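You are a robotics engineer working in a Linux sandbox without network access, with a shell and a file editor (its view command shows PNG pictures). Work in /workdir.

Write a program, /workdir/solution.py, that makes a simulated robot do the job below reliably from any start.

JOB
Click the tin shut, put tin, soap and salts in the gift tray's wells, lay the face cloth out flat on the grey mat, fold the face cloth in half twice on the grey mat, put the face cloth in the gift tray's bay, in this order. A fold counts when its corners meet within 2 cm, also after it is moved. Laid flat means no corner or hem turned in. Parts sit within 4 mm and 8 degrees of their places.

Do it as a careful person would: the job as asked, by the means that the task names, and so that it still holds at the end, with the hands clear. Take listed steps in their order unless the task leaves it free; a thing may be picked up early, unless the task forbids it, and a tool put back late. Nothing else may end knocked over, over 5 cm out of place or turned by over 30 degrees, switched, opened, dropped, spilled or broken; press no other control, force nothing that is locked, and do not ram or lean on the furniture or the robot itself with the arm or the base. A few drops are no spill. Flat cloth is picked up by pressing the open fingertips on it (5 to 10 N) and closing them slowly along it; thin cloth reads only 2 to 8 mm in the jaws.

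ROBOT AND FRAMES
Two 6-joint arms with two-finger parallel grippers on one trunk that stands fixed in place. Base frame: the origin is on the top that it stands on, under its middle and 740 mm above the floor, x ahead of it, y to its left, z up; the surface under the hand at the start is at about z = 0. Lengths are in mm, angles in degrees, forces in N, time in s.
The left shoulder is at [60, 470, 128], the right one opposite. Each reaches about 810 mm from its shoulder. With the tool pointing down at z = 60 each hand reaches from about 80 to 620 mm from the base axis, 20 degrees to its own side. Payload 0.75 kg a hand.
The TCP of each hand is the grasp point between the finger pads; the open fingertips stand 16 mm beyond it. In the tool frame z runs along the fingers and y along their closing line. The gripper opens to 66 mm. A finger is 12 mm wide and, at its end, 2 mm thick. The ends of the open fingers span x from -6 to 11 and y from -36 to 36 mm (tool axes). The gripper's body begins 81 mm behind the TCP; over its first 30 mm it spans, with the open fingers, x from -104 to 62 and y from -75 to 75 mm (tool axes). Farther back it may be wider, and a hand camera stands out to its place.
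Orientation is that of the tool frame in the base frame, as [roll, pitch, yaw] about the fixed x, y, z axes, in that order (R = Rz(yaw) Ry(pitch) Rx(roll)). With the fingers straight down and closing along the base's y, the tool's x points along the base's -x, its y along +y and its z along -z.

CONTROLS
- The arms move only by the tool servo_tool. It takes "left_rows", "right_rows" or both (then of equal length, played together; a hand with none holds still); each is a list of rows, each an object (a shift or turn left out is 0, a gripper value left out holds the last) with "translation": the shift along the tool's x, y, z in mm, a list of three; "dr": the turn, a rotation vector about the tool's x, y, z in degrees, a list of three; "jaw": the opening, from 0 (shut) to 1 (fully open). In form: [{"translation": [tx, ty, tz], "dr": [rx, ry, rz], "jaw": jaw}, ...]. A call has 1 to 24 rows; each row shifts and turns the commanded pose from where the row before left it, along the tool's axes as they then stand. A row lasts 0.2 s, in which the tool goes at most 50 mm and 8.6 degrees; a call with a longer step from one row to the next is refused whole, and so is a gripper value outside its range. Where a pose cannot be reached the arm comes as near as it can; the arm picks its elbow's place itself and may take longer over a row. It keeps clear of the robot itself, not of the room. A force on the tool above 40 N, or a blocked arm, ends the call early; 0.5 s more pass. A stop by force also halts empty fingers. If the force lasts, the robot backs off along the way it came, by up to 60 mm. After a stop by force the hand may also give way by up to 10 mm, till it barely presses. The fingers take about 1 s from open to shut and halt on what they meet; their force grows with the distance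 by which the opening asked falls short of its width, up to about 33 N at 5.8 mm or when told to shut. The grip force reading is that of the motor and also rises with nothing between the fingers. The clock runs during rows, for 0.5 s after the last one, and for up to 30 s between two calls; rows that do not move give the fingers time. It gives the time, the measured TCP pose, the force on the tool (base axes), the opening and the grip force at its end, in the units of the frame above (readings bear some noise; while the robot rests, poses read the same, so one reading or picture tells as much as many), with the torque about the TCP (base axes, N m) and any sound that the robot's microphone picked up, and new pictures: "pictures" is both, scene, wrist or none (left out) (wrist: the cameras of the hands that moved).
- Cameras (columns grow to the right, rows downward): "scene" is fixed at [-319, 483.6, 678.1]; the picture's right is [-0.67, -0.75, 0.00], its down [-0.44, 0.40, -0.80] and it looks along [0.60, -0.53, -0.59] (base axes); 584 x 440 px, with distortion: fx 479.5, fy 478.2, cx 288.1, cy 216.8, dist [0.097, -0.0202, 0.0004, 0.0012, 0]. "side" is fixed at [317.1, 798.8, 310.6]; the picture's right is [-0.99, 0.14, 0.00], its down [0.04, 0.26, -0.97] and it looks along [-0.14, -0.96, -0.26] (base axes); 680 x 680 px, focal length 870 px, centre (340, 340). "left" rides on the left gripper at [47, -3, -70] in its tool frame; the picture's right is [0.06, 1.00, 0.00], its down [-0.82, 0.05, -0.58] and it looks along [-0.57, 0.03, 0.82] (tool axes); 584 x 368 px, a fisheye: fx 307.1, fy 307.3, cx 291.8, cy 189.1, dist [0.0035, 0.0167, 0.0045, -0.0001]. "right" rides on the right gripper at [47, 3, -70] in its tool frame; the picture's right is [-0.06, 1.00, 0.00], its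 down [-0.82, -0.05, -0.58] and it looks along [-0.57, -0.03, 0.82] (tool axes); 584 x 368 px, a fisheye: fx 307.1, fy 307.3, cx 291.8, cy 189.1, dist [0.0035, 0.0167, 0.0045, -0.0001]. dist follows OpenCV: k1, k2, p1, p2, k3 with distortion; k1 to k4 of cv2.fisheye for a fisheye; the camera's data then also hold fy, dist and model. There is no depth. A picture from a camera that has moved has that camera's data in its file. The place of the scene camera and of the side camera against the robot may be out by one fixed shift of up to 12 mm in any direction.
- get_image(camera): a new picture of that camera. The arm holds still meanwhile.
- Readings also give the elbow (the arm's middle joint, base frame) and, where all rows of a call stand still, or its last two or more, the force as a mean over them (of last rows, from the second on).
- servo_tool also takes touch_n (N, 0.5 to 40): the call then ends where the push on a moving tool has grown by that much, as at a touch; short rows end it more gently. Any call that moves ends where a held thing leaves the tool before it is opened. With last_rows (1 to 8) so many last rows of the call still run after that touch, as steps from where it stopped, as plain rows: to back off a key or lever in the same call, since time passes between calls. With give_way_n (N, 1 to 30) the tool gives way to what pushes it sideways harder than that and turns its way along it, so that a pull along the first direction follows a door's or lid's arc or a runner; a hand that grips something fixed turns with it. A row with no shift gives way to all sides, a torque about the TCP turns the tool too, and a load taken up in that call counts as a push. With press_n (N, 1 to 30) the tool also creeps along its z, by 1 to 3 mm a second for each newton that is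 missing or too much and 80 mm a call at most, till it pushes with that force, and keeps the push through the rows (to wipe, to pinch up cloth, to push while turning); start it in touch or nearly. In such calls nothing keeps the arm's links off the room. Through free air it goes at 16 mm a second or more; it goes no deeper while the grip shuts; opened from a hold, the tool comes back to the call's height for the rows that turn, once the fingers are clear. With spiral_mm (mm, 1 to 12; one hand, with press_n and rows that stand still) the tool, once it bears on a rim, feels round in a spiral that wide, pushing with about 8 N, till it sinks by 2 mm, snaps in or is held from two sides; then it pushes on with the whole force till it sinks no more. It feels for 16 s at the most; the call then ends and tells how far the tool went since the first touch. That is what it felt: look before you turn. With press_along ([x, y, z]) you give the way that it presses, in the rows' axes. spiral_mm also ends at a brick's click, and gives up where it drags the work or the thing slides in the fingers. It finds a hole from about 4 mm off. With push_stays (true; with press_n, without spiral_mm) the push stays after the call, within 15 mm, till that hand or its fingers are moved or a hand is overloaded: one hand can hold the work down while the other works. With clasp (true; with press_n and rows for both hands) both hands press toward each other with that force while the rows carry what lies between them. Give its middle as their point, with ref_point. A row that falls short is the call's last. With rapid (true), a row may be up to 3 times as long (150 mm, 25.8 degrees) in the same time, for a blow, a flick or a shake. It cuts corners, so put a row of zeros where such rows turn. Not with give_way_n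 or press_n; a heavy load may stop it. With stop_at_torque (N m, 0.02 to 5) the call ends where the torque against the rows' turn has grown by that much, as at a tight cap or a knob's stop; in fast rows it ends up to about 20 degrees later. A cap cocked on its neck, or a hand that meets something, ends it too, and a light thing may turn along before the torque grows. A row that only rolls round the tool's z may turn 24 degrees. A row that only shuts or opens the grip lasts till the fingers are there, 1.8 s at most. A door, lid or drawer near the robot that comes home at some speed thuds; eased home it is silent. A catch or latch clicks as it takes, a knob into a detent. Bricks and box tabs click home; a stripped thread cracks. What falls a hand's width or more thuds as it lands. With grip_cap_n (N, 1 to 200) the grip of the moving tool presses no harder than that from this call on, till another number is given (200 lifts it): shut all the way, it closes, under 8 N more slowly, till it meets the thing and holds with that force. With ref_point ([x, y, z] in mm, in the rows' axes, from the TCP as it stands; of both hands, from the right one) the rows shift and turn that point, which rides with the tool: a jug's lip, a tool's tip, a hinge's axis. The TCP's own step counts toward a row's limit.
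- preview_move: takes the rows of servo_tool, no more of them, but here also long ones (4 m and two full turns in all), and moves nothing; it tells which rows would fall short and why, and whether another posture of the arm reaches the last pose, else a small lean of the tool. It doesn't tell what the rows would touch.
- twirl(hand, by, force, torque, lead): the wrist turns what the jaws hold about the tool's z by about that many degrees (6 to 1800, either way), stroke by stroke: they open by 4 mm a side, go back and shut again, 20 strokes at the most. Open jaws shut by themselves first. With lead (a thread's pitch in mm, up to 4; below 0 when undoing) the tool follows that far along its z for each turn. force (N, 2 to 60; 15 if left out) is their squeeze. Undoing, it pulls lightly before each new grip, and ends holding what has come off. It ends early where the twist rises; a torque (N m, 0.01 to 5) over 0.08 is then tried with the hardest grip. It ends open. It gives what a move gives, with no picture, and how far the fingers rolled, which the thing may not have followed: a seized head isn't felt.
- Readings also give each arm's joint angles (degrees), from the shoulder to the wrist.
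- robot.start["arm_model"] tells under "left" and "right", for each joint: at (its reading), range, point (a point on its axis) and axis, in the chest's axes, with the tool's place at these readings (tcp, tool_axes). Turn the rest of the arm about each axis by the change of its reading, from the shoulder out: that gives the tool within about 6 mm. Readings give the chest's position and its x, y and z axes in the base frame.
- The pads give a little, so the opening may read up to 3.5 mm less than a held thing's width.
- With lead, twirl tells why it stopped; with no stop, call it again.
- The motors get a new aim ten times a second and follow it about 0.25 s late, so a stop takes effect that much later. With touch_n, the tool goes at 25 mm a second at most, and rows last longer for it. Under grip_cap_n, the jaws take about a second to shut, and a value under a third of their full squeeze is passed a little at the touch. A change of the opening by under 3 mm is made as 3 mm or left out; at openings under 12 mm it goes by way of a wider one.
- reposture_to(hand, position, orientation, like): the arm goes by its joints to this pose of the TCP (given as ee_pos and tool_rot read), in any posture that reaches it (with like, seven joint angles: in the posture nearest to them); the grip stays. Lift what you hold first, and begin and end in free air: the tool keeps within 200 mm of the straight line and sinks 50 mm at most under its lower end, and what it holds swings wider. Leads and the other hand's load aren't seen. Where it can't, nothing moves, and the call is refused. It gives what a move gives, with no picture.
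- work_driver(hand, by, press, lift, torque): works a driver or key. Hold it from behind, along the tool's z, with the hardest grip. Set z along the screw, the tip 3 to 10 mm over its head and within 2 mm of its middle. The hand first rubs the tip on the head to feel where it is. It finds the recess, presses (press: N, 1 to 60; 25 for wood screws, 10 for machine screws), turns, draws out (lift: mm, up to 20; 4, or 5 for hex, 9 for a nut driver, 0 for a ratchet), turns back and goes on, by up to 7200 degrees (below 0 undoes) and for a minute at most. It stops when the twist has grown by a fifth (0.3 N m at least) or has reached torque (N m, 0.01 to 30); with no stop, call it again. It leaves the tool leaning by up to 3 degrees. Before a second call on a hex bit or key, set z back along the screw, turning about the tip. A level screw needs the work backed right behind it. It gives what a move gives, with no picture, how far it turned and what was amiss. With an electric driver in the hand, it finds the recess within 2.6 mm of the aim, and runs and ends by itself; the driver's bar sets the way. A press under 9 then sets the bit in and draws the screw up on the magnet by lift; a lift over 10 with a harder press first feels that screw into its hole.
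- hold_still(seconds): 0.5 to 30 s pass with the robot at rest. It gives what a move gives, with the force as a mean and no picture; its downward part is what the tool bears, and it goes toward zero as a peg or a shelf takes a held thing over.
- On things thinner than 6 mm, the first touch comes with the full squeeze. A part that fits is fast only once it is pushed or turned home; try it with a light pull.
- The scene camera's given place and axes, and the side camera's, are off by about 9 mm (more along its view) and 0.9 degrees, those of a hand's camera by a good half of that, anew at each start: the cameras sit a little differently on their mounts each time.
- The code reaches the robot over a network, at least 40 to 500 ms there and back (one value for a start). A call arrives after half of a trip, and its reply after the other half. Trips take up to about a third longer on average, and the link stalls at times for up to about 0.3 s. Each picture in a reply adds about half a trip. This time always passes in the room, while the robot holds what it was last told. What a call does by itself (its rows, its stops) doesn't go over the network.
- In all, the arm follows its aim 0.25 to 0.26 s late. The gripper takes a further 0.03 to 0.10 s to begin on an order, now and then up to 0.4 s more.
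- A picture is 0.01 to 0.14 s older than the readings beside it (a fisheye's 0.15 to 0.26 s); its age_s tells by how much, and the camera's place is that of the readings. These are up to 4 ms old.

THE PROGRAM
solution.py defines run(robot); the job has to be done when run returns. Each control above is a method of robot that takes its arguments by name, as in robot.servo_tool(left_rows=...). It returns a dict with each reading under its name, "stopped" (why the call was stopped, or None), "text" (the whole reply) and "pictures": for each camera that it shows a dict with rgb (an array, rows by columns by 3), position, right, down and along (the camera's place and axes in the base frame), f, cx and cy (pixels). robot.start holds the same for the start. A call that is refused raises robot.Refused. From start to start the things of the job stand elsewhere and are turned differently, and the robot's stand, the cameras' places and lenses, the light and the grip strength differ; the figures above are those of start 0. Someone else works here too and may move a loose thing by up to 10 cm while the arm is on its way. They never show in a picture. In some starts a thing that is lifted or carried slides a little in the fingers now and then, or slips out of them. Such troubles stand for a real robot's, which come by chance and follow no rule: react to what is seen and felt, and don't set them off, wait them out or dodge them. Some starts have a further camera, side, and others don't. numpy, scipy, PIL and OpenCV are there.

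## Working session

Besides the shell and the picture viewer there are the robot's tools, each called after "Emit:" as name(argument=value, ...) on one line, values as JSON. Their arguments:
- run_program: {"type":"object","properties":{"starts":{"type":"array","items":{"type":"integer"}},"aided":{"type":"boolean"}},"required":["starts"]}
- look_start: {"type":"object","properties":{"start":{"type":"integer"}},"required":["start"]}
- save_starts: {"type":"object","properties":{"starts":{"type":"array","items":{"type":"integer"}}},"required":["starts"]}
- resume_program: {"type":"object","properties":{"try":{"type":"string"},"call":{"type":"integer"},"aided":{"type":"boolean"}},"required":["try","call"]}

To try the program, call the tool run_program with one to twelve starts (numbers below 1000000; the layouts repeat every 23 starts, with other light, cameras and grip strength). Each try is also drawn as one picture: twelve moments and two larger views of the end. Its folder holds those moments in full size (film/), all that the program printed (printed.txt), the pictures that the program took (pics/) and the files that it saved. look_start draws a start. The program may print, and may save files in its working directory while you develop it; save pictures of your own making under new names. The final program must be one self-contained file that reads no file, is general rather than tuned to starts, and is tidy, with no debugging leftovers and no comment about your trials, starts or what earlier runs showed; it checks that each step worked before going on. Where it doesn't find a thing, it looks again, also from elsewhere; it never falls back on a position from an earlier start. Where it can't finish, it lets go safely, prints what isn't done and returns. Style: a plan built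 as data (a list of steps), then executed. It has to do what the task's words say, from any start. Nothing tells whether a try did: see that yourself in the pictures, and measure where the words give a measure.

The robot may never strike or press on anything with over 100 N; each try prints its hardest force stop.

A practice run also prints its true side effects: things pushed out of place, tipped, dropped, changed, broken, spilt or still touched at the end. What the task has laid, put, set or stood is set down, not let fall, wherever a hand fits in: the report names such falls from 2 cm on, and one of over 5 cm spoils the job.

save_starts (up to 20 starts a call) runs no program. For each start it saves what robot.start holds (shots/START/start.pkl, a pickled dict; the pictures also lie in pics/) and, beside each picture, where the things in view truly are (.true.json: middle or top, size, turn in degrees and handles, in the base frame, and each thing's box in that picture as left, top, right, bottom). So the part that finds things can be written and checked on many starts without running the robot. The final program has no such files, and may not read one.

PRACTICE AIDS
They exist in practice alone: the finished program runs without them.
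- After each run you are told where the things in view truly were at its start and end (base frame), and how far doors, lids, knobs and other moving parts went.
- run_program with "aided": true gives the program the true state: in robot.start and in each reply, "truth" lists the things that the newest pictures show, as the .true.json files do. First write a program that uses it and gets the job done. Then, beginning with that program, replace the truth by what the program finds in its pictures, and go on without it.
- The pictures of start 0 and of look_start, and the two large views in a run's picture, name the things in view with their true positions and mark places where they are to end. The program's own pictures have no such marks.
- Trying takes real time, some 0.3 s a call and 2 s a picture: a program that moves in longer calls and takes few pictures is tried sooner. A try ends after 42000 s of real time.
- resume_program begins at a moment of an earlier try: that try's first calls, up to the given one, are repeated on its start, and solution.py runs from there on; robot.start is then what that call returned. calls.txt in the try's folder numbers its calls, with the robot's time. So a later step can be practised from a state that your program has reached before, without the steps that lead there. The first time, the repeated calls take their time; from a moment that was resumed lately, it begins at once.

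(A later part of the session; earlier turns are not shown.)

Emit:
run_program(starts=[3,4,6,7,8,9,13,14,15,16], aided=true)

```text
start 3: the program ran to its end; ended at 122 s after 69 calls; force stops 0; side effects: none; picture: runs/011_start3/film.png
truly, at the start (base frame, mm): scrub tin middle [267.0, 243.0, 23.0], turned -96.0 degrees; soap bar middle [164.0, 155.0, 20.0], turned -104.0 degrees; bath salt tube middle [259.0, 143.0, 37.0], turned -96.0 degrees; tin lid middle [170.0, 250.0, 12.0], turned -96.0 degrees; face cloth middle [283.0, -552.0, 21.0], its own corners [[271.0, -627.0, 5.0], [336.0, -551.0, 3.0], [284.0, -411.0, 3.0], [194.0, -623.0, 4.0]], 34% lying open; grey mat top [185.0, -210.0, 0.0], turned 90.0 degrees; gift tray's bay top [209.0, 198.0, 6.0], turned -96.0 degrees; gift tray middle [250.0, 194.0, 12.0], turned -96.0 degrees
truly, at the end (base frame, mm): scrub tin middle [364.0, 249.0, 29.0], turned -97.0 degrees; soap bar middle [354.0, 176.0, 28.0], turned -96.0 degrees; bath salt tube middle [348.0, 107.0, 37.0], turned -88.0 degrees; tin lid middle [364.0, 249.0, 44.0], turned -96.0 degrees; face cloth middle [283.0, -552.0, 21.0], its own corners [[271.0, -627.0, 5.0], [336.0, -551.0, 3.0], [284.0, -411.0, 3.0], [194.0, -623.0, 4.0]], 34% lying open; grey mat top [185.0, -210.0, 0.0], turned 90.0 degrees; gift tray's bay top [210.0, 198.0, 6.0], turned -96.0 degrees; gift tray middle [251.0, 194.0, 12.0], turned -96.0 degrees
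wall 433 s | !  sits the tin 0.98 [-0.3  0.7 -0.4] 0.0 / !  sits the soap 0.97 [ 0.1 -1.2  0. ] -0.2 / !  sits the salts 0.92 [-2.  -1.8  5.1] 0.0

start 4: the program ran to its end; ended at 151 s after 68 calls; force stops 0; side effects: none; picture: runs/011_start4/film.png
truly, at the start (base frame, mm): scrub tin middle [204.0, 263.0, 23.0], turned -86.0 degrees; soap bar middle [117.0, 158.0, 20.0], turned -94.0 degrees; bath salt tube middle [213.0, 163.0, 37.0], turned -86.0 degrees; tin lid middle [108.0, 254.0, 12.0], turned -86.0 degrees; face cloth middle [310.0, -505.0, 20.0], its own corners [[286.0, -575.0, 4.0], [364.0, -515.0, 3.0], [335.0, -363.0, 3.0], [205.0, -560.0, 4.0]], 35% lying open; grey mat top [185.0, -210.0, 0.0], turned 90.0 degrees; gift tray's bay top [155.0, 209.0, 6.0], turned -86.0 degrees; gift tray middle [196.0, 212.0, 12.0], turned -86.0 degrees; cotton bud pot middle [675.0, -480.0, 48.0], turned -75.0 degrees
truly, at the end (base frame, mm): scrub tin middle [297.0, 288.0, 29.0], turned -93.0 degrees; soap bar middle [301.0, 214.0, 28.0], turned -86.0 degrees; bath salt tube middle [307.0, 144.0, 37.0], turned -85.0 degrees; tin lid middle [297.0, 288.0, 44.0], turned -86.0 degrees; face cloth middle [310.0, -505.0, 20.0], its own corners [[286.0, -575.0, 4.0], [364.0, -515.0, 3.0], [335.0, -363.0, 3.0], [205.0, -560.0, 4.0]], 35% lying open; grey mat top [185.0, -210.0, 0.0], turned 90.0 degrees; gift tray's bay top [155.0, 209.0, 6.0], turned -86.0 degrees; gift tray middle [196.0, 212.0, 12.0], turned -86.0 degrees; cotton bud pot middle [675.0, -480.0, 48.0], turned -75.0 degrees
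wall 489 s | !  sits the tin 0.98 [-1.7  0.2 -0.2] 0.0 / !  sits the soap 0.97 [-0.6 -1.1 -0.7] 0.0 / !  sits the salts 0.94 [-1.2 -0.6  1.9] -0.0

start 6: the program ran to its end; ended at 210 s after 112 calls; force stops 0; side effects: none; picture: runs/011_start6/film.png
truly, at the start (base frame, mm): scrub tin middle [285.0, 184.0, 23.0], turned -172.0 degrees; soap bar middle [176.0, 264.0, 20.0], turned 180.0 degrees; bath salt tube middle [186.0, 169.0, 37.0], turned -172.0 degrees; tin lid middle [270.0, 280.0, 12.0], turned -172.0 degrees; face cloth middle [277.0, -406.0, 22.0], its own corners [[249.0, -476.0, 6.0], [329.0, -418.0, 3.0], [301.0, -267.0, 3.0], [179.0, -457.0, 4.0]], 33% lying open; grey mat top [185.0, -110.0, 0.0], turned 90.0 degrees; gift tray's bay top [229.0, 230.0, 6.0], turned -172.0 degrees; gift tray middle [234.0, 189.0, 12.0], turned -172.0 degrees; cotton bud pot middle [675.0, -380.0, 48.0], turned -75.0 degrees
truly, at the end (base frame, mm): scrub tin middle [315.0, 92.0, 29.0], turned -170.0 degrees; soap bar middle [241.0, 85.0, 28.0], turned -173.0 degrees; bath salt tube middle [172.0, 75.0, 37.0], turned -172.0 degrees; tin lid middle [315.0, 92.0, 44.0], turned -171.0 degrees; face cloth middle [277.0, -406.0, 22.0], its own corners [[249.0, -476.0, 6.0], [329.0, -418.0, 3.0], [301.0, -267.0, 3.0], [179.0, -457.0, 4.0]], 33% lying open; grey mat top [185.0, -110.0, 0.0], turned 90.0 degrees; gift tray's bay top [229.0, 230.0, 6.0], turned -173.0 degrees; gift tray middle [234.0, 189.0, 12.0], turned -173.0 degrees; cotton bud pot middle [675.0, -380.0, 48.0], turned -75.0 degrees; jar candle middle [665.0, -500.0, 45.0], turned -100.0 degrees
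wall 732 s | !  sits the tin 0.97 [ 0.3 -0.5  1.4] 0.0 / !  sits the soap 0.98 [-0.5 -1.5  0.5] -0.0 / !  sits the salts 0.95 [ 1.8 -2.5  4.9] 0.0

start 7: the program ran to its end; ended at 128 s after 68 calls; force stops 0; side effects: none; picture: runs/011_start7/film.png
truly, at the start (base frame, mm): scrub tin middle [304.0, 177.0, 23.0], turned -175.0 degrees; soap bar middle [198.0, 263.0, 20.0], turned 177.0 degrees; bath salt tube middle [204.0, 167.0, 37.0], turned -175.0 degrees; tin lid middle [294.0, 274.0, 12.0], turned -175.0 degrees; face cloth middle [316.0, -575.0, 21.0], its own corners [[284.0, -648.0, 5.0], [366.0, -592.0, 3.0], [358.0, -439.0, 3.0], [210.0, -613.0, 5.0]], 34% lying open; grey mat top [185.0, -210.0, 0.0], turned 90.0 degrees; gift tray's bay top [250.0, 226.0, 6.0], turned -175.0 degrees; gift tray middle [253.0, 185.0, 12.0], turned -175.0 degrees
truly, at the end (base frame, mm): scrub tin middle [329.0, 84.0, 29.0], turned 177.0 degrees; soap bar middle [253.0, 80.0, 28.0], turned -175.0 degrees; bath salt tube middle [185.0, 73.0, 37.0], turned -176.0 degrees; tin lid middle [329.0, 84.0, 44.0], turned -176.0 degrees; face cloth middle [316.0, -575.0, 21.0], its own corners [[284.0, -648.0, 5.0], [366.0, -592.0, 3.0], [358.0, -439.0, 3.0], [210.0, -613.0, 5.0]], 34% lying open; grey mat top [185.0, -210.0, 0.0], turned 90.0 degrees; gift tray's bay top [250.0, 226.0, 6.0], turned -175.0 degrees; gift tray middle [253.0, 185.0, 12.0], turned -175.0 degrees; cotton bud pot middle [675.0, -480.0, 48.0], turned -75.0 degrees
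wall 462 s | !  sits the tin 0.97 [ 0.2 -0.1  0.6] 0.0 / !  sits the soap 0.98 [ 1.2 -1.6  0.4] 0.1 / !  sits the salts 0.94 [ 2.2 -1.4  4.1] 0.0

start 8: the program ran to its end; ended at 261 s after 92 calls; force stops 0; side effects: none; picture: runs/011_start8/film.png
truly, at the start (base frame, mm): scrub tin middle [213.0, 35.0, 23.0], turned 41.0 degrees; soap bar middle [349.0, 29.0, 20.0], turned 33.0 degrees; bath salt tube middle [287.0, 103.0, 37.0], turned 41.0 degrees; tin lid middle [279.0, -36.0, 12.0], turned 41.0 degrees; face cloth middle [294.0, -450.0, 21.0], its own corners [[263.0, -521.0, 5.0], [346.0, -465.0, 3.0], [330.0, -313.0, 3.0], [199.0, -499.0, 6.0]], 34% lying open; grey mat top [185.0, -160.0, 0.0], turned 90.0 degrees; gift tray's bay top [286.0, 28.0, 6.0], turned 41.0 degrees
truly, at the end (base frame, mm): scrub tin middle [138.0, 95.0, 29.0], turned 39.0 degrees; soap bar middle [194.0, 144.0, 28.0], turned 41.0 degrees; bath salt tube middle [247.0, 189.0, 37.0], turned 41.0 degrees; tin lid middle [138.0, 95.0, 44.0], turned 41.0 degrees; face cloth middle [294.0, -450.0, 21.0], its own corners [[263.0, -521.0, 5.0], [346.0, -465.0, 3.0], [330.0, -313.0, 3.0], [199.0, -499.0, 6.0]], 34% lying open; grey mat top [185.0, -160.0, 0.0], turned 90.0 degrees; gift tray's bay top [286.0, 28.0, 6.0], turned 41.0 degrees; gift tray middle [259.0, 59.0, 12.0], turned 41.0 degrees; cotton bud pot middle [675.0, -430.0, 48.0], turned -75.0 degrees
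wall 863 s | !  sits the tin 0.97 [-0.1  1.5  1.3] 0.0 / !  sits the soap 0.98 [-0.5  1.4  1.4] 0.1 / !  sits the salts 0.93 [2.7 2.1 6.3] -0.0

start 9: the program ran to its end; ended at 171 s after 89 calls; force stops 0; side effects: none; picture: runs/011_start9/film.png
truly, at the start (base frame, mm): scrub tin middle [299.0, 244.0, 23.0], turned -136.0 degrees; soap bar middle [163.0, 243.0, 20.0], turned -144.0 degrees; bath salt tube middle [229.0, 173.0, 37.0], turned -136.0 degrees; tin lid middle [230.0, 312.0, 12.0], turned -136.0 degrees; face cloth middle [305.0, -537.0, 21.0], its own corners [[285.0, -610.0, 7.0], [361.0, -547.0, 3.0], [327.0, -397.0, 3.0], [213.0, -598.0, 4.0]], 34% lying open; grey mat top [185.0, -210.0, 0.0], turned 90.0 degrees; gift tray's bay top [226.0, 247.0, 6.0], turned -136.0 degrees; gift tray middle [255.0, 218.0, 12.0], turned -136.0 degrees
truly, at the end (base frame, mm): scrub tin middle [377.0, 189.0, 29.0], turned -138.0 degrees; soap bar middle [325.0, 138.0, 28.0], turned -135.0 degrees; bath salt tube middle [274.0, 89.0, 37.0], turned -134.0 degrees; tin lid middle [377.0, 189.0, 44.0], turned -131.0 degrees; face cloth middle [305.0, -537.0, 21.0], its own corners [[285.0, -610.0, 7.0], [361.0, -547.0, 3.0], [327.0, -397.0, 3.0], [213.0, -598.0, 4.0]], 34% lying open; grey mat top [185.0, -210.0, 0.0], turned 90.0 degrees; gift tray's bay top [226.0, 247.0, 6.0], turned -136.0 degrees; gift tray middle [255.0, 218.0, 12.0], turned -136.0 degrees
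wall 582 s | !  sits the tin 0.97 [-0.4 -1.1  1.2] 0.0 / !  sits the soap 0.97 [-0.7 -1.3  2.5] 0.2 / !  sits the salts 0.93 [-0.8 -1.4  1.7] -0.0

start 13: the program ran to its end; ended at 186 s after 83 calls; force stops 0; side effects: none; picture: runs/011_start13/film.png
truly, at the start (base frame, mm): scrub tin middle [195.0, 181.0, 23.0], turned 40.0 degrees; soap bar middle [330.0, 170.0, 20.0], turned 32.0 degrees; bath salt tube middle [271.0, 246.0, 37.0], turned 40.0 degrees; tin lid middle [258.0, 107.0, 12.0], turned 40.0 degrees; face cloth middle [306.0, -482.0, 23.0], its own corners [[293.0, -555.0, 7.0], [358.0, -481.0, 3.0], [296.0, -343.0, 3.0], [228.0, -554.0, 4.0]], 32% lying open; grey mat top [185.0, -210.0, 0.0], turned 90.0 degrees; gift tray's bay top [267.0, 171.0, 6.0], turned 40.0 degrees; gift tray middle [241.0, 203.0, 12.0], turned 40.0 degrees
truly, at the end (base frame, mm): scrub tin middle [122.0, 242.0, 29.0], turned 34.0 degrees; soap bar middle [179.0, 289.0, 28.0], turned 40.0 degrees; bath salt tube middle [231.0, 333.0, 37.0], turned 39.0 degrees; tin lid middle [122.0, 242.0, 44.0], turned 39.0 degrees; face cloth middle [306.0, -482.0, 23.0], its own corners [[293.0, -555.0, 7.0], [358.0, -481.0, 3.0], [296.0, -343.0, 3.0], [228.0, -554.0, 4.0]], 32% lying open; grey mat top [185.0, -210.0, 0.0], turned 90.0 degrees; gift tray's bay top [267.0, 171.0, 6.0], turned 40.0 degrees; gift tray middle [241.0, 203.0, 12.0], turned 40.0 degrees; cotton bud pot middle [675.0, -480.0, 48.0], turned -75.0 degrees
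wall 602 s | !  sits the tin 0.97 [0.1 1.3 1.7] 0.0 / !  sits the soap 0.97 [-0.   0.7  1.2] 0.5 / !  sits the salts 0.94 [-2.2  1.6  3.9] -0.0

start 14: the program ran to its end; ended at 280 s after 114 calls; force stops 0; side effects: none; picture: runs/011_start14/film.png
truly, at the start (base frame, mm): scrub tin middle [348.0, 163.0, 23.0], turned 146.0 degrees; soap bar middle [319.0, 296.0, 20.0], turned 138.0 degrees; bath salt tube middle [264.0, 217.0, 37.0], turned 146.0 degrees; tin lid middle [400.0, 245.0, 12.0], turned 146.0 degrees; face cloth middle [315.0, -392.0, 22.0], its own corners [[303.0, -464.0, 8.0], [368.0, -389.0, 3.0], [295.0, -252.0, 3.0], [242.0, -471.0, 4.0]], 33% lying open; grey mat top [185.0, -110.0, 0.0], turned 90.0 degrees; gift tray's bay top [336.0, 235.0, 6.0], turned 146.0 degrees; gift tray middle [313.0, 201.0, 12.0], turned 146.0 degrees
truly, at the end (base frame, mm): scrub tin middle [311.0, 76.0, 29.0], turned 145.0 degrees; soap bar middle [248.0, 117.0, 28.0], turned 147.0 degrees; bath salt tube middle [191.0, 154.0, 37.0], turned 144.0 degrees; tin lid middle [311.0, 76.0, 44.0], turned 147.0 degrees; face cloth middle [315.0, -392.0, 22.0], its own corners [[303.0, -464.0, 8.0], [368.0, -389.0, 3.0], [295.0, -252.0, 3.0], [242.0, -471.0, 4.0]], 33% lying open; grey mat top [185.0, -110.0, 0.0], turned 90.0 degrees; gift tray's bay top [336.0, 235.0, 6.0], turned 146.0 degrees; gift tray middle [313.0, 201.0, 12.0], turned 146.0 degrees; cotton bud pot middle [675.0, -380.0, 48.0], turned -75.0 degrees; jar candle middle [665.0, -500.0, 45.0], turned -100.0 degrees
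wall 884 s | !  sits the tin 0.97 [ 0.7 -1.6  1.6] -0.0 / ! again the soap / ! again the soap / !  sits the soap 0.97 [ 0.8 -0.7  1.3] 0.4 / !  sits the salts 0.93 [ 1.3 -0.7  1.3] -0.0

start 15: the program ran to its end; ended at 228 s after 91 calls; force stops 0; side effects: none; picture: runs/011_start15/film.png
truly, at the start (base frame, mm): scrub tin middle [225.0, 52.0, 23.0], turned 45.0 degrees; soap bar middle [361.0, 55.0, 20.0], turned 37.0 degrees; bath salt tube middle [295.0, 124.0, 37.0], turned 45.0 degrees; tin lid middle [295.0, -15.0, 12.0], turned 45.0 degrees; face cloth middle [323.0, -411.0, 21.0], its own corners [[309.0, -487.0, 7.0], [379.0, -418.0, 3.0], [335.0, -269.0, 3.0], [246.0, -479.0, 4.0]], 34% lying open; grey mat top [185.0, -110.0, 0.0], turned 90.0 degrees; gift tray's bay top [298.0, 50.0, 6.0], turned 45.0 degrees; gift tray middle [269.0, 79.0, 12.0], turned 45.0 degrees; cotton bud pot middle [675.0, -380.0, 48.0], turned -75.0 degrees; jar candle middle [665.0, -500.0, 45.0], turned -100.0 degrees
truly, at the end (base frame, mm): scrub tin middle [147.0, 107.0, 29.0], turned 43.0 degrees; soap bar middle [199.0, 158.0, 28.0], turned 45.0 degrees; bath salt tube middle [249.0, 207.0, 37.0], turned 45.0 degrees; tin lid middle [147.0, 107.0, 44.0], turned 45.0 degrees; face cloth middle [323.0, -411.0, 21.0], its own corners [[309.0, -487.0, 7.0], [379.0, -418.0, 3.0], [335.0, -269.0, 3.0], [246.0, -479.0, 4.0]], 34% lying open; grey mat top [185.0, -110.0, 0.0], turned 90.0 degrees; gift tray's bay top [298.0, 50.0, 6.0], turned 45.0 degrees; gift tray middle [269.0, 79.0, 12.0], turned 45.0 degrees; cotton bud pot middle [675.0, -380.0, 48.0], turned -75.0 degrees; jar candle middle [665.0, -500.0, 45.0], turned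 -100.0 degrees
wall 676 s | !  sits the tin 0.98 [0.5 0.4 1.4] -0.0 / !  sits the soap 0.97 [-0.8  0.9  2. ] 0.3 / !  sits the salts 0.93 [1.6 1.  2.8] 0.0

start 16: the program ran to its end; ended at 233 s after 87 calls; force stops 0; side effects: none; picture: runs/011_start16/film.png
truly, at the start (base frame, mm): scrub tin middle [281.0, 268.0, 23.0], turned -102.0 degrees; soap bar middle [169.0, 190.0, 20.0], turned -110.0 degrees; bath salt tube middle [263.0, 169.0, 37.0], turned -102.0 degrees; tin lid middle [185.0, 285.0, 12.0], turned -102.0 degrees; face cloth middle [328.0, -442.0, 23.0], its own corners [[316.0, -513.0, 3.0], [379.0, -440.0, 3.0], [316.0, -302.0, 3.0], [243.0, -512.0, 4.0]], 32% lying open; grey mat top [185.0, -110.0, 0.0], turned 90.0 degrees; gift tray's bay top [219.0, 229.0, 6.0], turned -102.0 degrees; gift tray middle [259.0, 221.0, 12.0], turned -102.0 degrees; cotton bud pot middle [675.0, -380.0, 48.0], turned -75.0 degrees
truly, at the end (base frame, mm): scrub tin middle [377.0, 266.0, 29.0], turned -104.0 degrees; soap bar middle [360.0, 195.0, 28.0], turned -102.0 degrees; bath salt tube middle [348.0, 125.0, 37.0], turned -101.0 degrees; tin lid middle [377.0, 266.0, 44.0], turned -102.0 degrees; face cloth middle [328.0, -442.0, 23.0], its own corners [[316.0, -513.0, 3.0], [379.0, -440.0, 3.0], [316.0, -302.0, 3.0], [243.0, -512.0, 4.0]], 32% lying open; grey mat top [185.0, -110.0, 0.0], turned 90.0 degrees; gift tray's bay top [219.0, 229.0, 6.0], turned -102.0 degrees; gift tray middle [259.0, 221.0, 12.0], turned -102.0 degrees; cotton bud pot middle [675.0, -380.0, 48.0], turned -75.0 degrees
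wall 723 s | !  sits the tin 0.98 [-0.2 -0.6  0.1] 0.0 / !  sits the soap 0.98 [-1.1 -1.5 -0.4] 0.0 / !  sits the salts 0.94 [-1.  -0.7  1.1] -0.0
```

```bash
cd /workdir && ls && wc -l src/*.py dev/*.py && grep -n "box_mask" -r src dev | head
```

```text
dev
pics
runs
shots
solution.py
src
start0
tmp
   260 src/a_base.py
    84 src/b_rig.py
   229 src/c_edges.py
   226 src/d_world.py
    91 src/e_cloth_view.py
   142 src/f_parts_view.py
   334 src/g_packer.py
    21 dev/cals.py
    22 dev/e1.py
    23 dev/e2.py
    22 dev/e3.py
    26 dev/e4.py
    59 dev/e5.py
    22 dev/e6.py
    32 dev/e7.py
    63 dev/e8.py
    11 dev/e9.py
    45 dev/geo.py
    19 dev/kin.py
    31 dev/lib.py
    38 dev/logwrap.py
    30 dev/matfit.py
    31 dev/mkcal.py
    15 dev/montage.py
    12 dev/pics.py
    15 dev/seq.py
    18 dev/stage.py
    12 dev/t1.py
     9 dev/t10.py
    17 dev/t11.py
    11 dev/t12.py
    25 dev/t13.py
    19 dev/t14.py
    17 dev/t15.py
    22 dev/t16.py
    14 dev/t17.py
    21 dev/t18.py
    12 dev/t19.py
    25 dev/t2.py
    28 dev/t20.py
    26 dev/t3.py
    18 dev/t4.py
    48 dev/t5.py
    19 dev/t6.py
     6 dev/t7.py
     8 dev/t8.py
    13 dev/t9.py
    54 dev/trayfit.py
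    81 dev/x.py
    54 dev/xlib.py
  2480 total
src/c_edges.py:69:def box_mask(camera, place, size, height, margin):
src/d_world.py:107:            clear &= ~box_mask(camera, self.tray, TRAY_SIZE, TRAY_TOP, 15)
```

```bash
cd /workdir && cat src/a_base.py src/b_rig.py
```

```text
import copy
import math

import cv2
import numpy as np
from scipy import ndimage
from scipy.optimize import least_squares
from scipy.spatial.transform import Rotation


class Trouble(Exception):
    """A step that could not be done."""


# ---------------------------------------------------------------- geometry

def turn(vector):
    """Rotation matrix of a rotation vector in degrees."""
    return cv2.Rodrigues(np.radians(np.asarray(vector, float)))[0]


def turn_of(matrix):
    return np.degrees(Rotation.from_matrix(matrix).as_rotvec())


def frame(position, rotation=None):
    matrix = np.eye(4)
    matrix[:3, 3] = position
    if rotation is not None:
        matrix[:3, :3] = rotation
    return matrix


def flat_frame(x, y, yaw, z=0.0):
    return frame([x, y, z], turn([0, 0, yaw]))


def nudge(step):
    """The frame of a shift and a rotation vector, six numbers."""
    return frame(step[:3], turn(step[3:]))


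def inverse(matrix):
    return frame(-matrix[:3, :3].T @ matrix[:3, 3], matrix[:3, :3].T)


def carry(matrix, points):
    return np.asarray(points, float) @ matrix[:3, :3].T + matrix[:3, 3]


def raised(points, z):
    points = np.asarray(points, float)[..., :2]
    return np.concatenate([points, np.full(points.shape[:-1] + (1,), float(z))], -1)


def norm(vector):
    return np.linalg.norm(vector, axis=-1)


def unit(vector):
    vector = np.asarray(vector, float)
    return vector / (norm(vector)[..., None] + 1e-12)


def bearing(vector):
    return math.degrees(math.atan2(vector[1], vector[0]))


def heading(angle):
    return np.array([math.cos(math.radians(angle)), math.sin(math.radians(angle))])


def across(vector):
    """The vector turned left by a right angle."""
    vector = np.asarray(vector, float)
    return np.stack([-vector[..., 1], vector[..., 0]], -1)


def wrap(angle, period=360.0):
    return (angle + period / 2) % period - period / 2


# ---------------------------------------------------------------- cameras

class Camera:
    """A picture with its lens; `place` takes camera axes to the base frame."""

    def __init__(self, picture):
        axes = np.array([picture["right"], picture["down"], picture["along"]], float).T
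        self.rgb = np.asarray(picture["rgb"])
        self.place = frame(picture["position"], Rotation.from_matrix(axes).as_matrix())
        self.focal = np.array([picture["f"], picture.get("fy", picture["f"])], float)
        self.centre = np.array([picture["cx"], picture["cy"]], float)
        self.dist = np.array(picture.get("dist", np.zeros(5)), float)
        self.fisheye = picture.get("model") == "fisheye"

    def _stretch(self, angle):
        k, square = self.dist, angle * angle
        return 1 + square * (k[0] + square * (k[1] + square * (k[2] + square * k[3])))

    def project(self, local):
        """Pixels of points given in camera axes."""
        if self.fisheye:
            radius = np.hypot(local[..., 0], local[..., 1]) + 1e-9
            angle = np.arctan2(radius, local[..., 2])
            flat = local[..., :2] * (angle * self._stretch(angle) / radius)[..., None]
        else:
            k, depth = self.dist, np.maximum(local[..., 2], 1e-3)
            x, y = local[..., 0] / depth, local[..., 1] / depth
            square = np.minimum(x * x + y * y, 2.0)
            gain = 1 + square * (k[0] + square * (k[1] + square * k[4]))
            flat = np.stack([x * gain + 2 * k[2] * x * y + k[3] * (square + 2 * x * x),
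                             y * gain + k[2] * (square + 2 * y * y) + 2 * k[3] * x * y], -1)
        return flat * self.focal + self.centre

    def pixels(self, points):
        return self.project(carry(inverse(self.place), points))

    def rays(self, pixels):
        """Unit rays of pixels, in camera axes."""
        pixels = np.asarray(pixels, float)
        flat = (pixels - self.centre) / self.focal
        if self.fisheye:
            radius = norm(flat) + 1e-9
            angle = radius
            for _ in range(8):
                angle = radius / self._stretch(angle)
            return np.concatenate([flat * (np.sin(angle) / radius)[..., None], np.cos(angle)[..., None]], -1)
        rays = raised(flat, 1)
        for _ in range(6):
            rays[..., :2] += (pixels - self.project(rays)) / self.focal
        return unit(rays)

    def on_plane(self, pixels, z):
        """Where the pixels' rays meet the level plane at height z."""
        rays = self.rays(pixels) @ self.place[:3, :3].T
        return self.place[:3, 3] + rays * ((z - self.place[2, 3]) / np.minimum(rays[..., 2], -1e-3))[..., None]


# ---------------------------------------------------------------- arms

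DOWN = np.diag([-1.0, 1.0, -1.0])
TIP = np.array([3.5, 0.0, 15.5])
FULL_GAP = 66.0
JOINTS = [0, 1, 3, 4, 5, 6]
JOINT_LAG = np.array([0.1, 0.52, 0.35, 0.07, 0.1, 0.06])


def stance(point, z, yaw, lean=(0.0, 0.0)):
    """A hand's pose: the point between the fingertips, the way its camera faces, and
    the level vector (degrees) by which the fingers point away from straight down."""
    return np.array([point[0], point[1], z, yaw, lean[0], lean[1]], float)


def tool_frame(pose):
    rotation = turn([pose[5], -pose[4], 0]) @ turn([0, 0, pose[3]]) @ DOWN
    return frame(pose[:3] - rotation @ TIP, rotation)


def shifted(pose, shift=(0.0, 0.0), up=0.0):
    return pose + np.array([shift[0], shift[1], up, 0, 0, 0])


class Arm:
    """One arm's kinematics, its readings and the joint offsets found by calibration."""

    def __init__(self, side, start):
        model = start["arm_model"][side]
        chest = frame(start["chest position"], np.array(start["chest axes"], float).T)
        self.side = side
        self.zero = np.array(model["at"], float)[JOINTS]
        self.limits = np.array(model["range"], float)[JOINTS]
        self.points = carry(chest, np.array(model["point"])[JOINTS])
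        self.axes = unit(np.array(model["axis"], float)[JOINTS]) @ chest[:3, :3].T
        self.home = chest @ frame(model["tcp"], Rotation.from_matrix(np.array(model["tool_axes"]).T).as_matrix())
        self.base = self.points[0, :2]
        self.span = norm(self.points[2] - self.points[1]) + norm(self.points[4] - self.points[2])
        self.hand_length = norm(self.home[:3, 3] - self.points[4])
        self.offsets = np.zeros(6)
        self.update(start)
        self.given_mount = inverse(self.read) @ Camera(start["pictures"][side]).place
        self.mount = self.given_mount
        self.goal = self.pose()
        self.aimed, self.drift = self.joints, np.zeros(6)

    def update(self, reply):
        side = self.side
        rotation = Rotation.from_euler("xyz", reply[side + "_tool_rot"], degrees=True).as_matrix()
        self.read = frame(reply[side + "_ee_pos"], rotation)
        self.joints = np.array(reply[side + "_joint angles"], float)[JOINTS]
        self.force = np.array(reply[side + "_ft_force"], float)
        self.gap = float(reply[side + "_finger_gap"])
        self.grip = float(reply[side + "_grasp_force"])

    def chain(self, joints):
        """The tool's frame and each joint's axis and point at these joint angles."""
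        moved, axes, points = np.eye(4), [], []
        for axis, point, angle in zip(self.axes, self.points, joints - self.zero):
            axes.append(moved[:3, :3] @ axis)
            points.append(carry(moved, point))
            rotation = turn(axis * angle)
            moved = moved @ frame(point - rotation @ point, rotation)
        return moved @ self.home, np.array(axes), np.array(points)

    def tool(self, joints):
        return self.chain(joints)[0]

    def solve(self, target, joints):
        """Joint angles for a tool frame, starting from `joints`, and the miss in mm."""
        for _ in range(40):
            now, axes, points = self.chain(joints)
            miss = np.r_[target[:3, 3] - now[:3, 3], 200 * np.radians(turn_of(target[:3, :3] @ now[:3, :3].T))]
            if norm(miss) < 0.02:
                break
            slope = np.r_[np.cross(axes, now[:3, 3] - points).T, 200 * axes.T]
            step = np.degrees(np.linalg.solve(slope.T @ slope + 25 * np.eye(6), slope.T @ miss))
            joints = np.clip(joints + step * min(1.0, 20 / np.abs(step).max()), *self.limits.T)
        return joints, norm(miss)

    def correction(self, joints, offsets=None):
        """Takes a frame on the hand from where it is read to where it truly is."""
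        offsets = self.offsets if offsets is None else offsets
        return self.tool(joints + offsets) @ inverse(self.tool(joints))

    def true_tool(self):
        return self.correction(self.joints) @ self.read

    def outward(self, point):
        """Bearing of a point from the arm's base."""
        return bearing(np.asarray(point[:2]) - self.base)

    def facing(self, point, yaw, period=360.0):
        """The equivalent of `yaw` that turns the wrist least at that point."""
        ahead = self.outward(point)
        return ahead + wrap(yaw - ahead, period)

    def pose(self):
        tool = self.true_tool()
        fingers = tool[:3, 2]
        lean = unit(fingers[:2]) * math.degrees(math.atan2(norm(fingers[:2]), -fingers[2]))
        upright = turn([lean[1], -lean[0], 0]).T @ tool[:3, :3]
        tip = carry(tool, TIP)
        return stance(tip, tip[2], self.facing(tip, bearing(-upright[:, 0])), lean)

    def posture(self, pose):
        """Joint angles for a pose, elbow up and wrist unflipped, and the miss in mm."""
        joints = self.zero.copy()
        swing = self.outward(pose) - self.outward(self.home[:3, 3])
        joints[0] += swing * self.axes[0, 2]
        joints[5] += (pose[3] - swing - bearing(-self.home[:3, 0])) * self.axes[5, 2]
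        return self.solve(tool_frame(pose), np.clip(joints, *self.limits.T))

    def reaches(self, pose):
        """Whether the pose is within reach, with room at the joints' ends."""
        wrist = carry(tool_frame(pose), [0, 0, -self.hand_length])
        if norm(wrist - self.points[1]) > self.span - 12 or abs(pose[3] - self.outward(pose)) > 175:
            return False
        joints, miss = self.posture(pose)
        room = np.minimum(joints - self.limits[:, 0], self.limits[:, 1] - joints)
        return bool(miss < 0.5 and room.min() > 6 and joints[4] > 12)


# ---------------------------------------------------------------- motion

class Rig:
    """Both arms, moved along paths of true poses."""

    def __init__(self, robot):
        self.robot = robot
        self.left, self.right = Arm("left", robot.start), Arm("right", robot.start)
        self.reply = robot.start
        self.snaps = 0

    def call(self, name, **arguments):
        self.reply = getattr(self.robot, name)(**arguments)
        for arm in (self.left, self.right):
            arm.update(self.reply)
        self.snaps += any("snap" in line or "click" in line
                          for line in self.reply["text"].splitlines() if line.startswith("heard"))
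        return self.reply

    def move(self, paths, speed=160.0, rest=1, jaw=None, **options):
        """Play `paths` (arm: list of poses, of equal length) together; True if not stopped."""
        tracks = {arm: [] for arm in paths}
        last = {arm: arm.goal for arm in paths}
        for poses in zip(*paths.values()):
            steps = [pose - last[arm] for arm, pose in zip(paths, poses)]
            count = max(1, *(math.ceil(max(norm(step[:3]) / (0.2 * speed), norm(step[3:]) / 7.0) - 1e-6)
                             for step in steps))
            for arm, step in zip(paths, steps):
                tracks[arm] += [last[arm] + step * (k + 1) / count for k in range(count)]
                last[arm] = tracks[arm][-1]
        return self.play({arm: track + track[-1:] * rest for arm, track in tracks.items()}, jaw, **options)

    def go(self, arm, *poses, **options):
        return self.move({arm: poses}, **options)

    def lower(self, arm, pose, heights, **options):
        """Come down on a pose by steps; each step mends what the joints' friction left of the last."""
        return all(self.go(arm, shifted(pose, up=height), speed=60, **options) for height in heights)

    def stay(self, arms, count=1, jaw=None, **options):
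        """Rows that stand still: to work the jaws, to press, or for a picture."""
        return self.play({arm: [None] * count for arm in arms}, jaw, **options)

    def play(self, tracks, jaw=None, pictures=None, **options):
        length = len(next(iter(tracks.values())))
        for first in range(0, length, 24):
            arguments = dict(options)
            if pictures and first + 24 >= length:
                arguments["pictures"] = pictures
            for arm, track in tracks.items():
                gaps = jaw.get(arm) if isinstance(jaw, dict) else jaw
                gaps = list(gaps) if np.ndim(gaps) else [gaps]
                gaps = (gaps + gaps[-1:] * length)[first:first + 24]
                arguments[arm.side + "_rows"] = self.rows(arm, track[first:first + 24], gaps)
            stopped = self.call("servo_tool", **arguments)["stopped"]
            if stopped or "press_n" in options:
                for arm in tracks:
                    arm.goal = arm.pose()
            if stopped:
                return False
        return True

    @staticmethod
    def rows(arm, track, gaps):
        """Rows that take the arm through true poses (None stands still), leading each joint by its lag."""
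        joints, _ = arm.solve(arm.read, arm.joints)
        joints = joints - 0.4 * np.clip(joints - arm.aimed, -0.2, 0.2)
        rows, command = [], arm.tool(joints + arm.drift * JOINT_LAG)
        for pose, gap in zip(track, gaps):
            shift = spin = np.zeros(3)
            if pose is not None:
                wanted = arm.solve(tool_frame(pose), joints + arm.offsets)[0] - arm.offsets
                arm.drift = np.clip(arm.drift + (wanted - joints) / 0.12, -1, 1)
                joints, arm.aimed, arm.goal = wanted, wanted, pose
                step = inverse(command) @ arm.tool(joints + arm.drift * JOINT_LAG)
                shift, spin = (part * min(1.0, most / (norm(part) + 1e-9))
                               for part, most in ((step[:3, 3], 49.5), (turn_of(step[:3, :3]), 8.5)))
                command = command @ nudge(np.r_[shift, spin])
            rows.append({"translation": shift.tolist(), "dr": spin.tolist()})
            if gap is not None:
                rows[-1]["jaw"] = float(np.clip(gap / FULL_GAP, 0, 1))
        return rows
```

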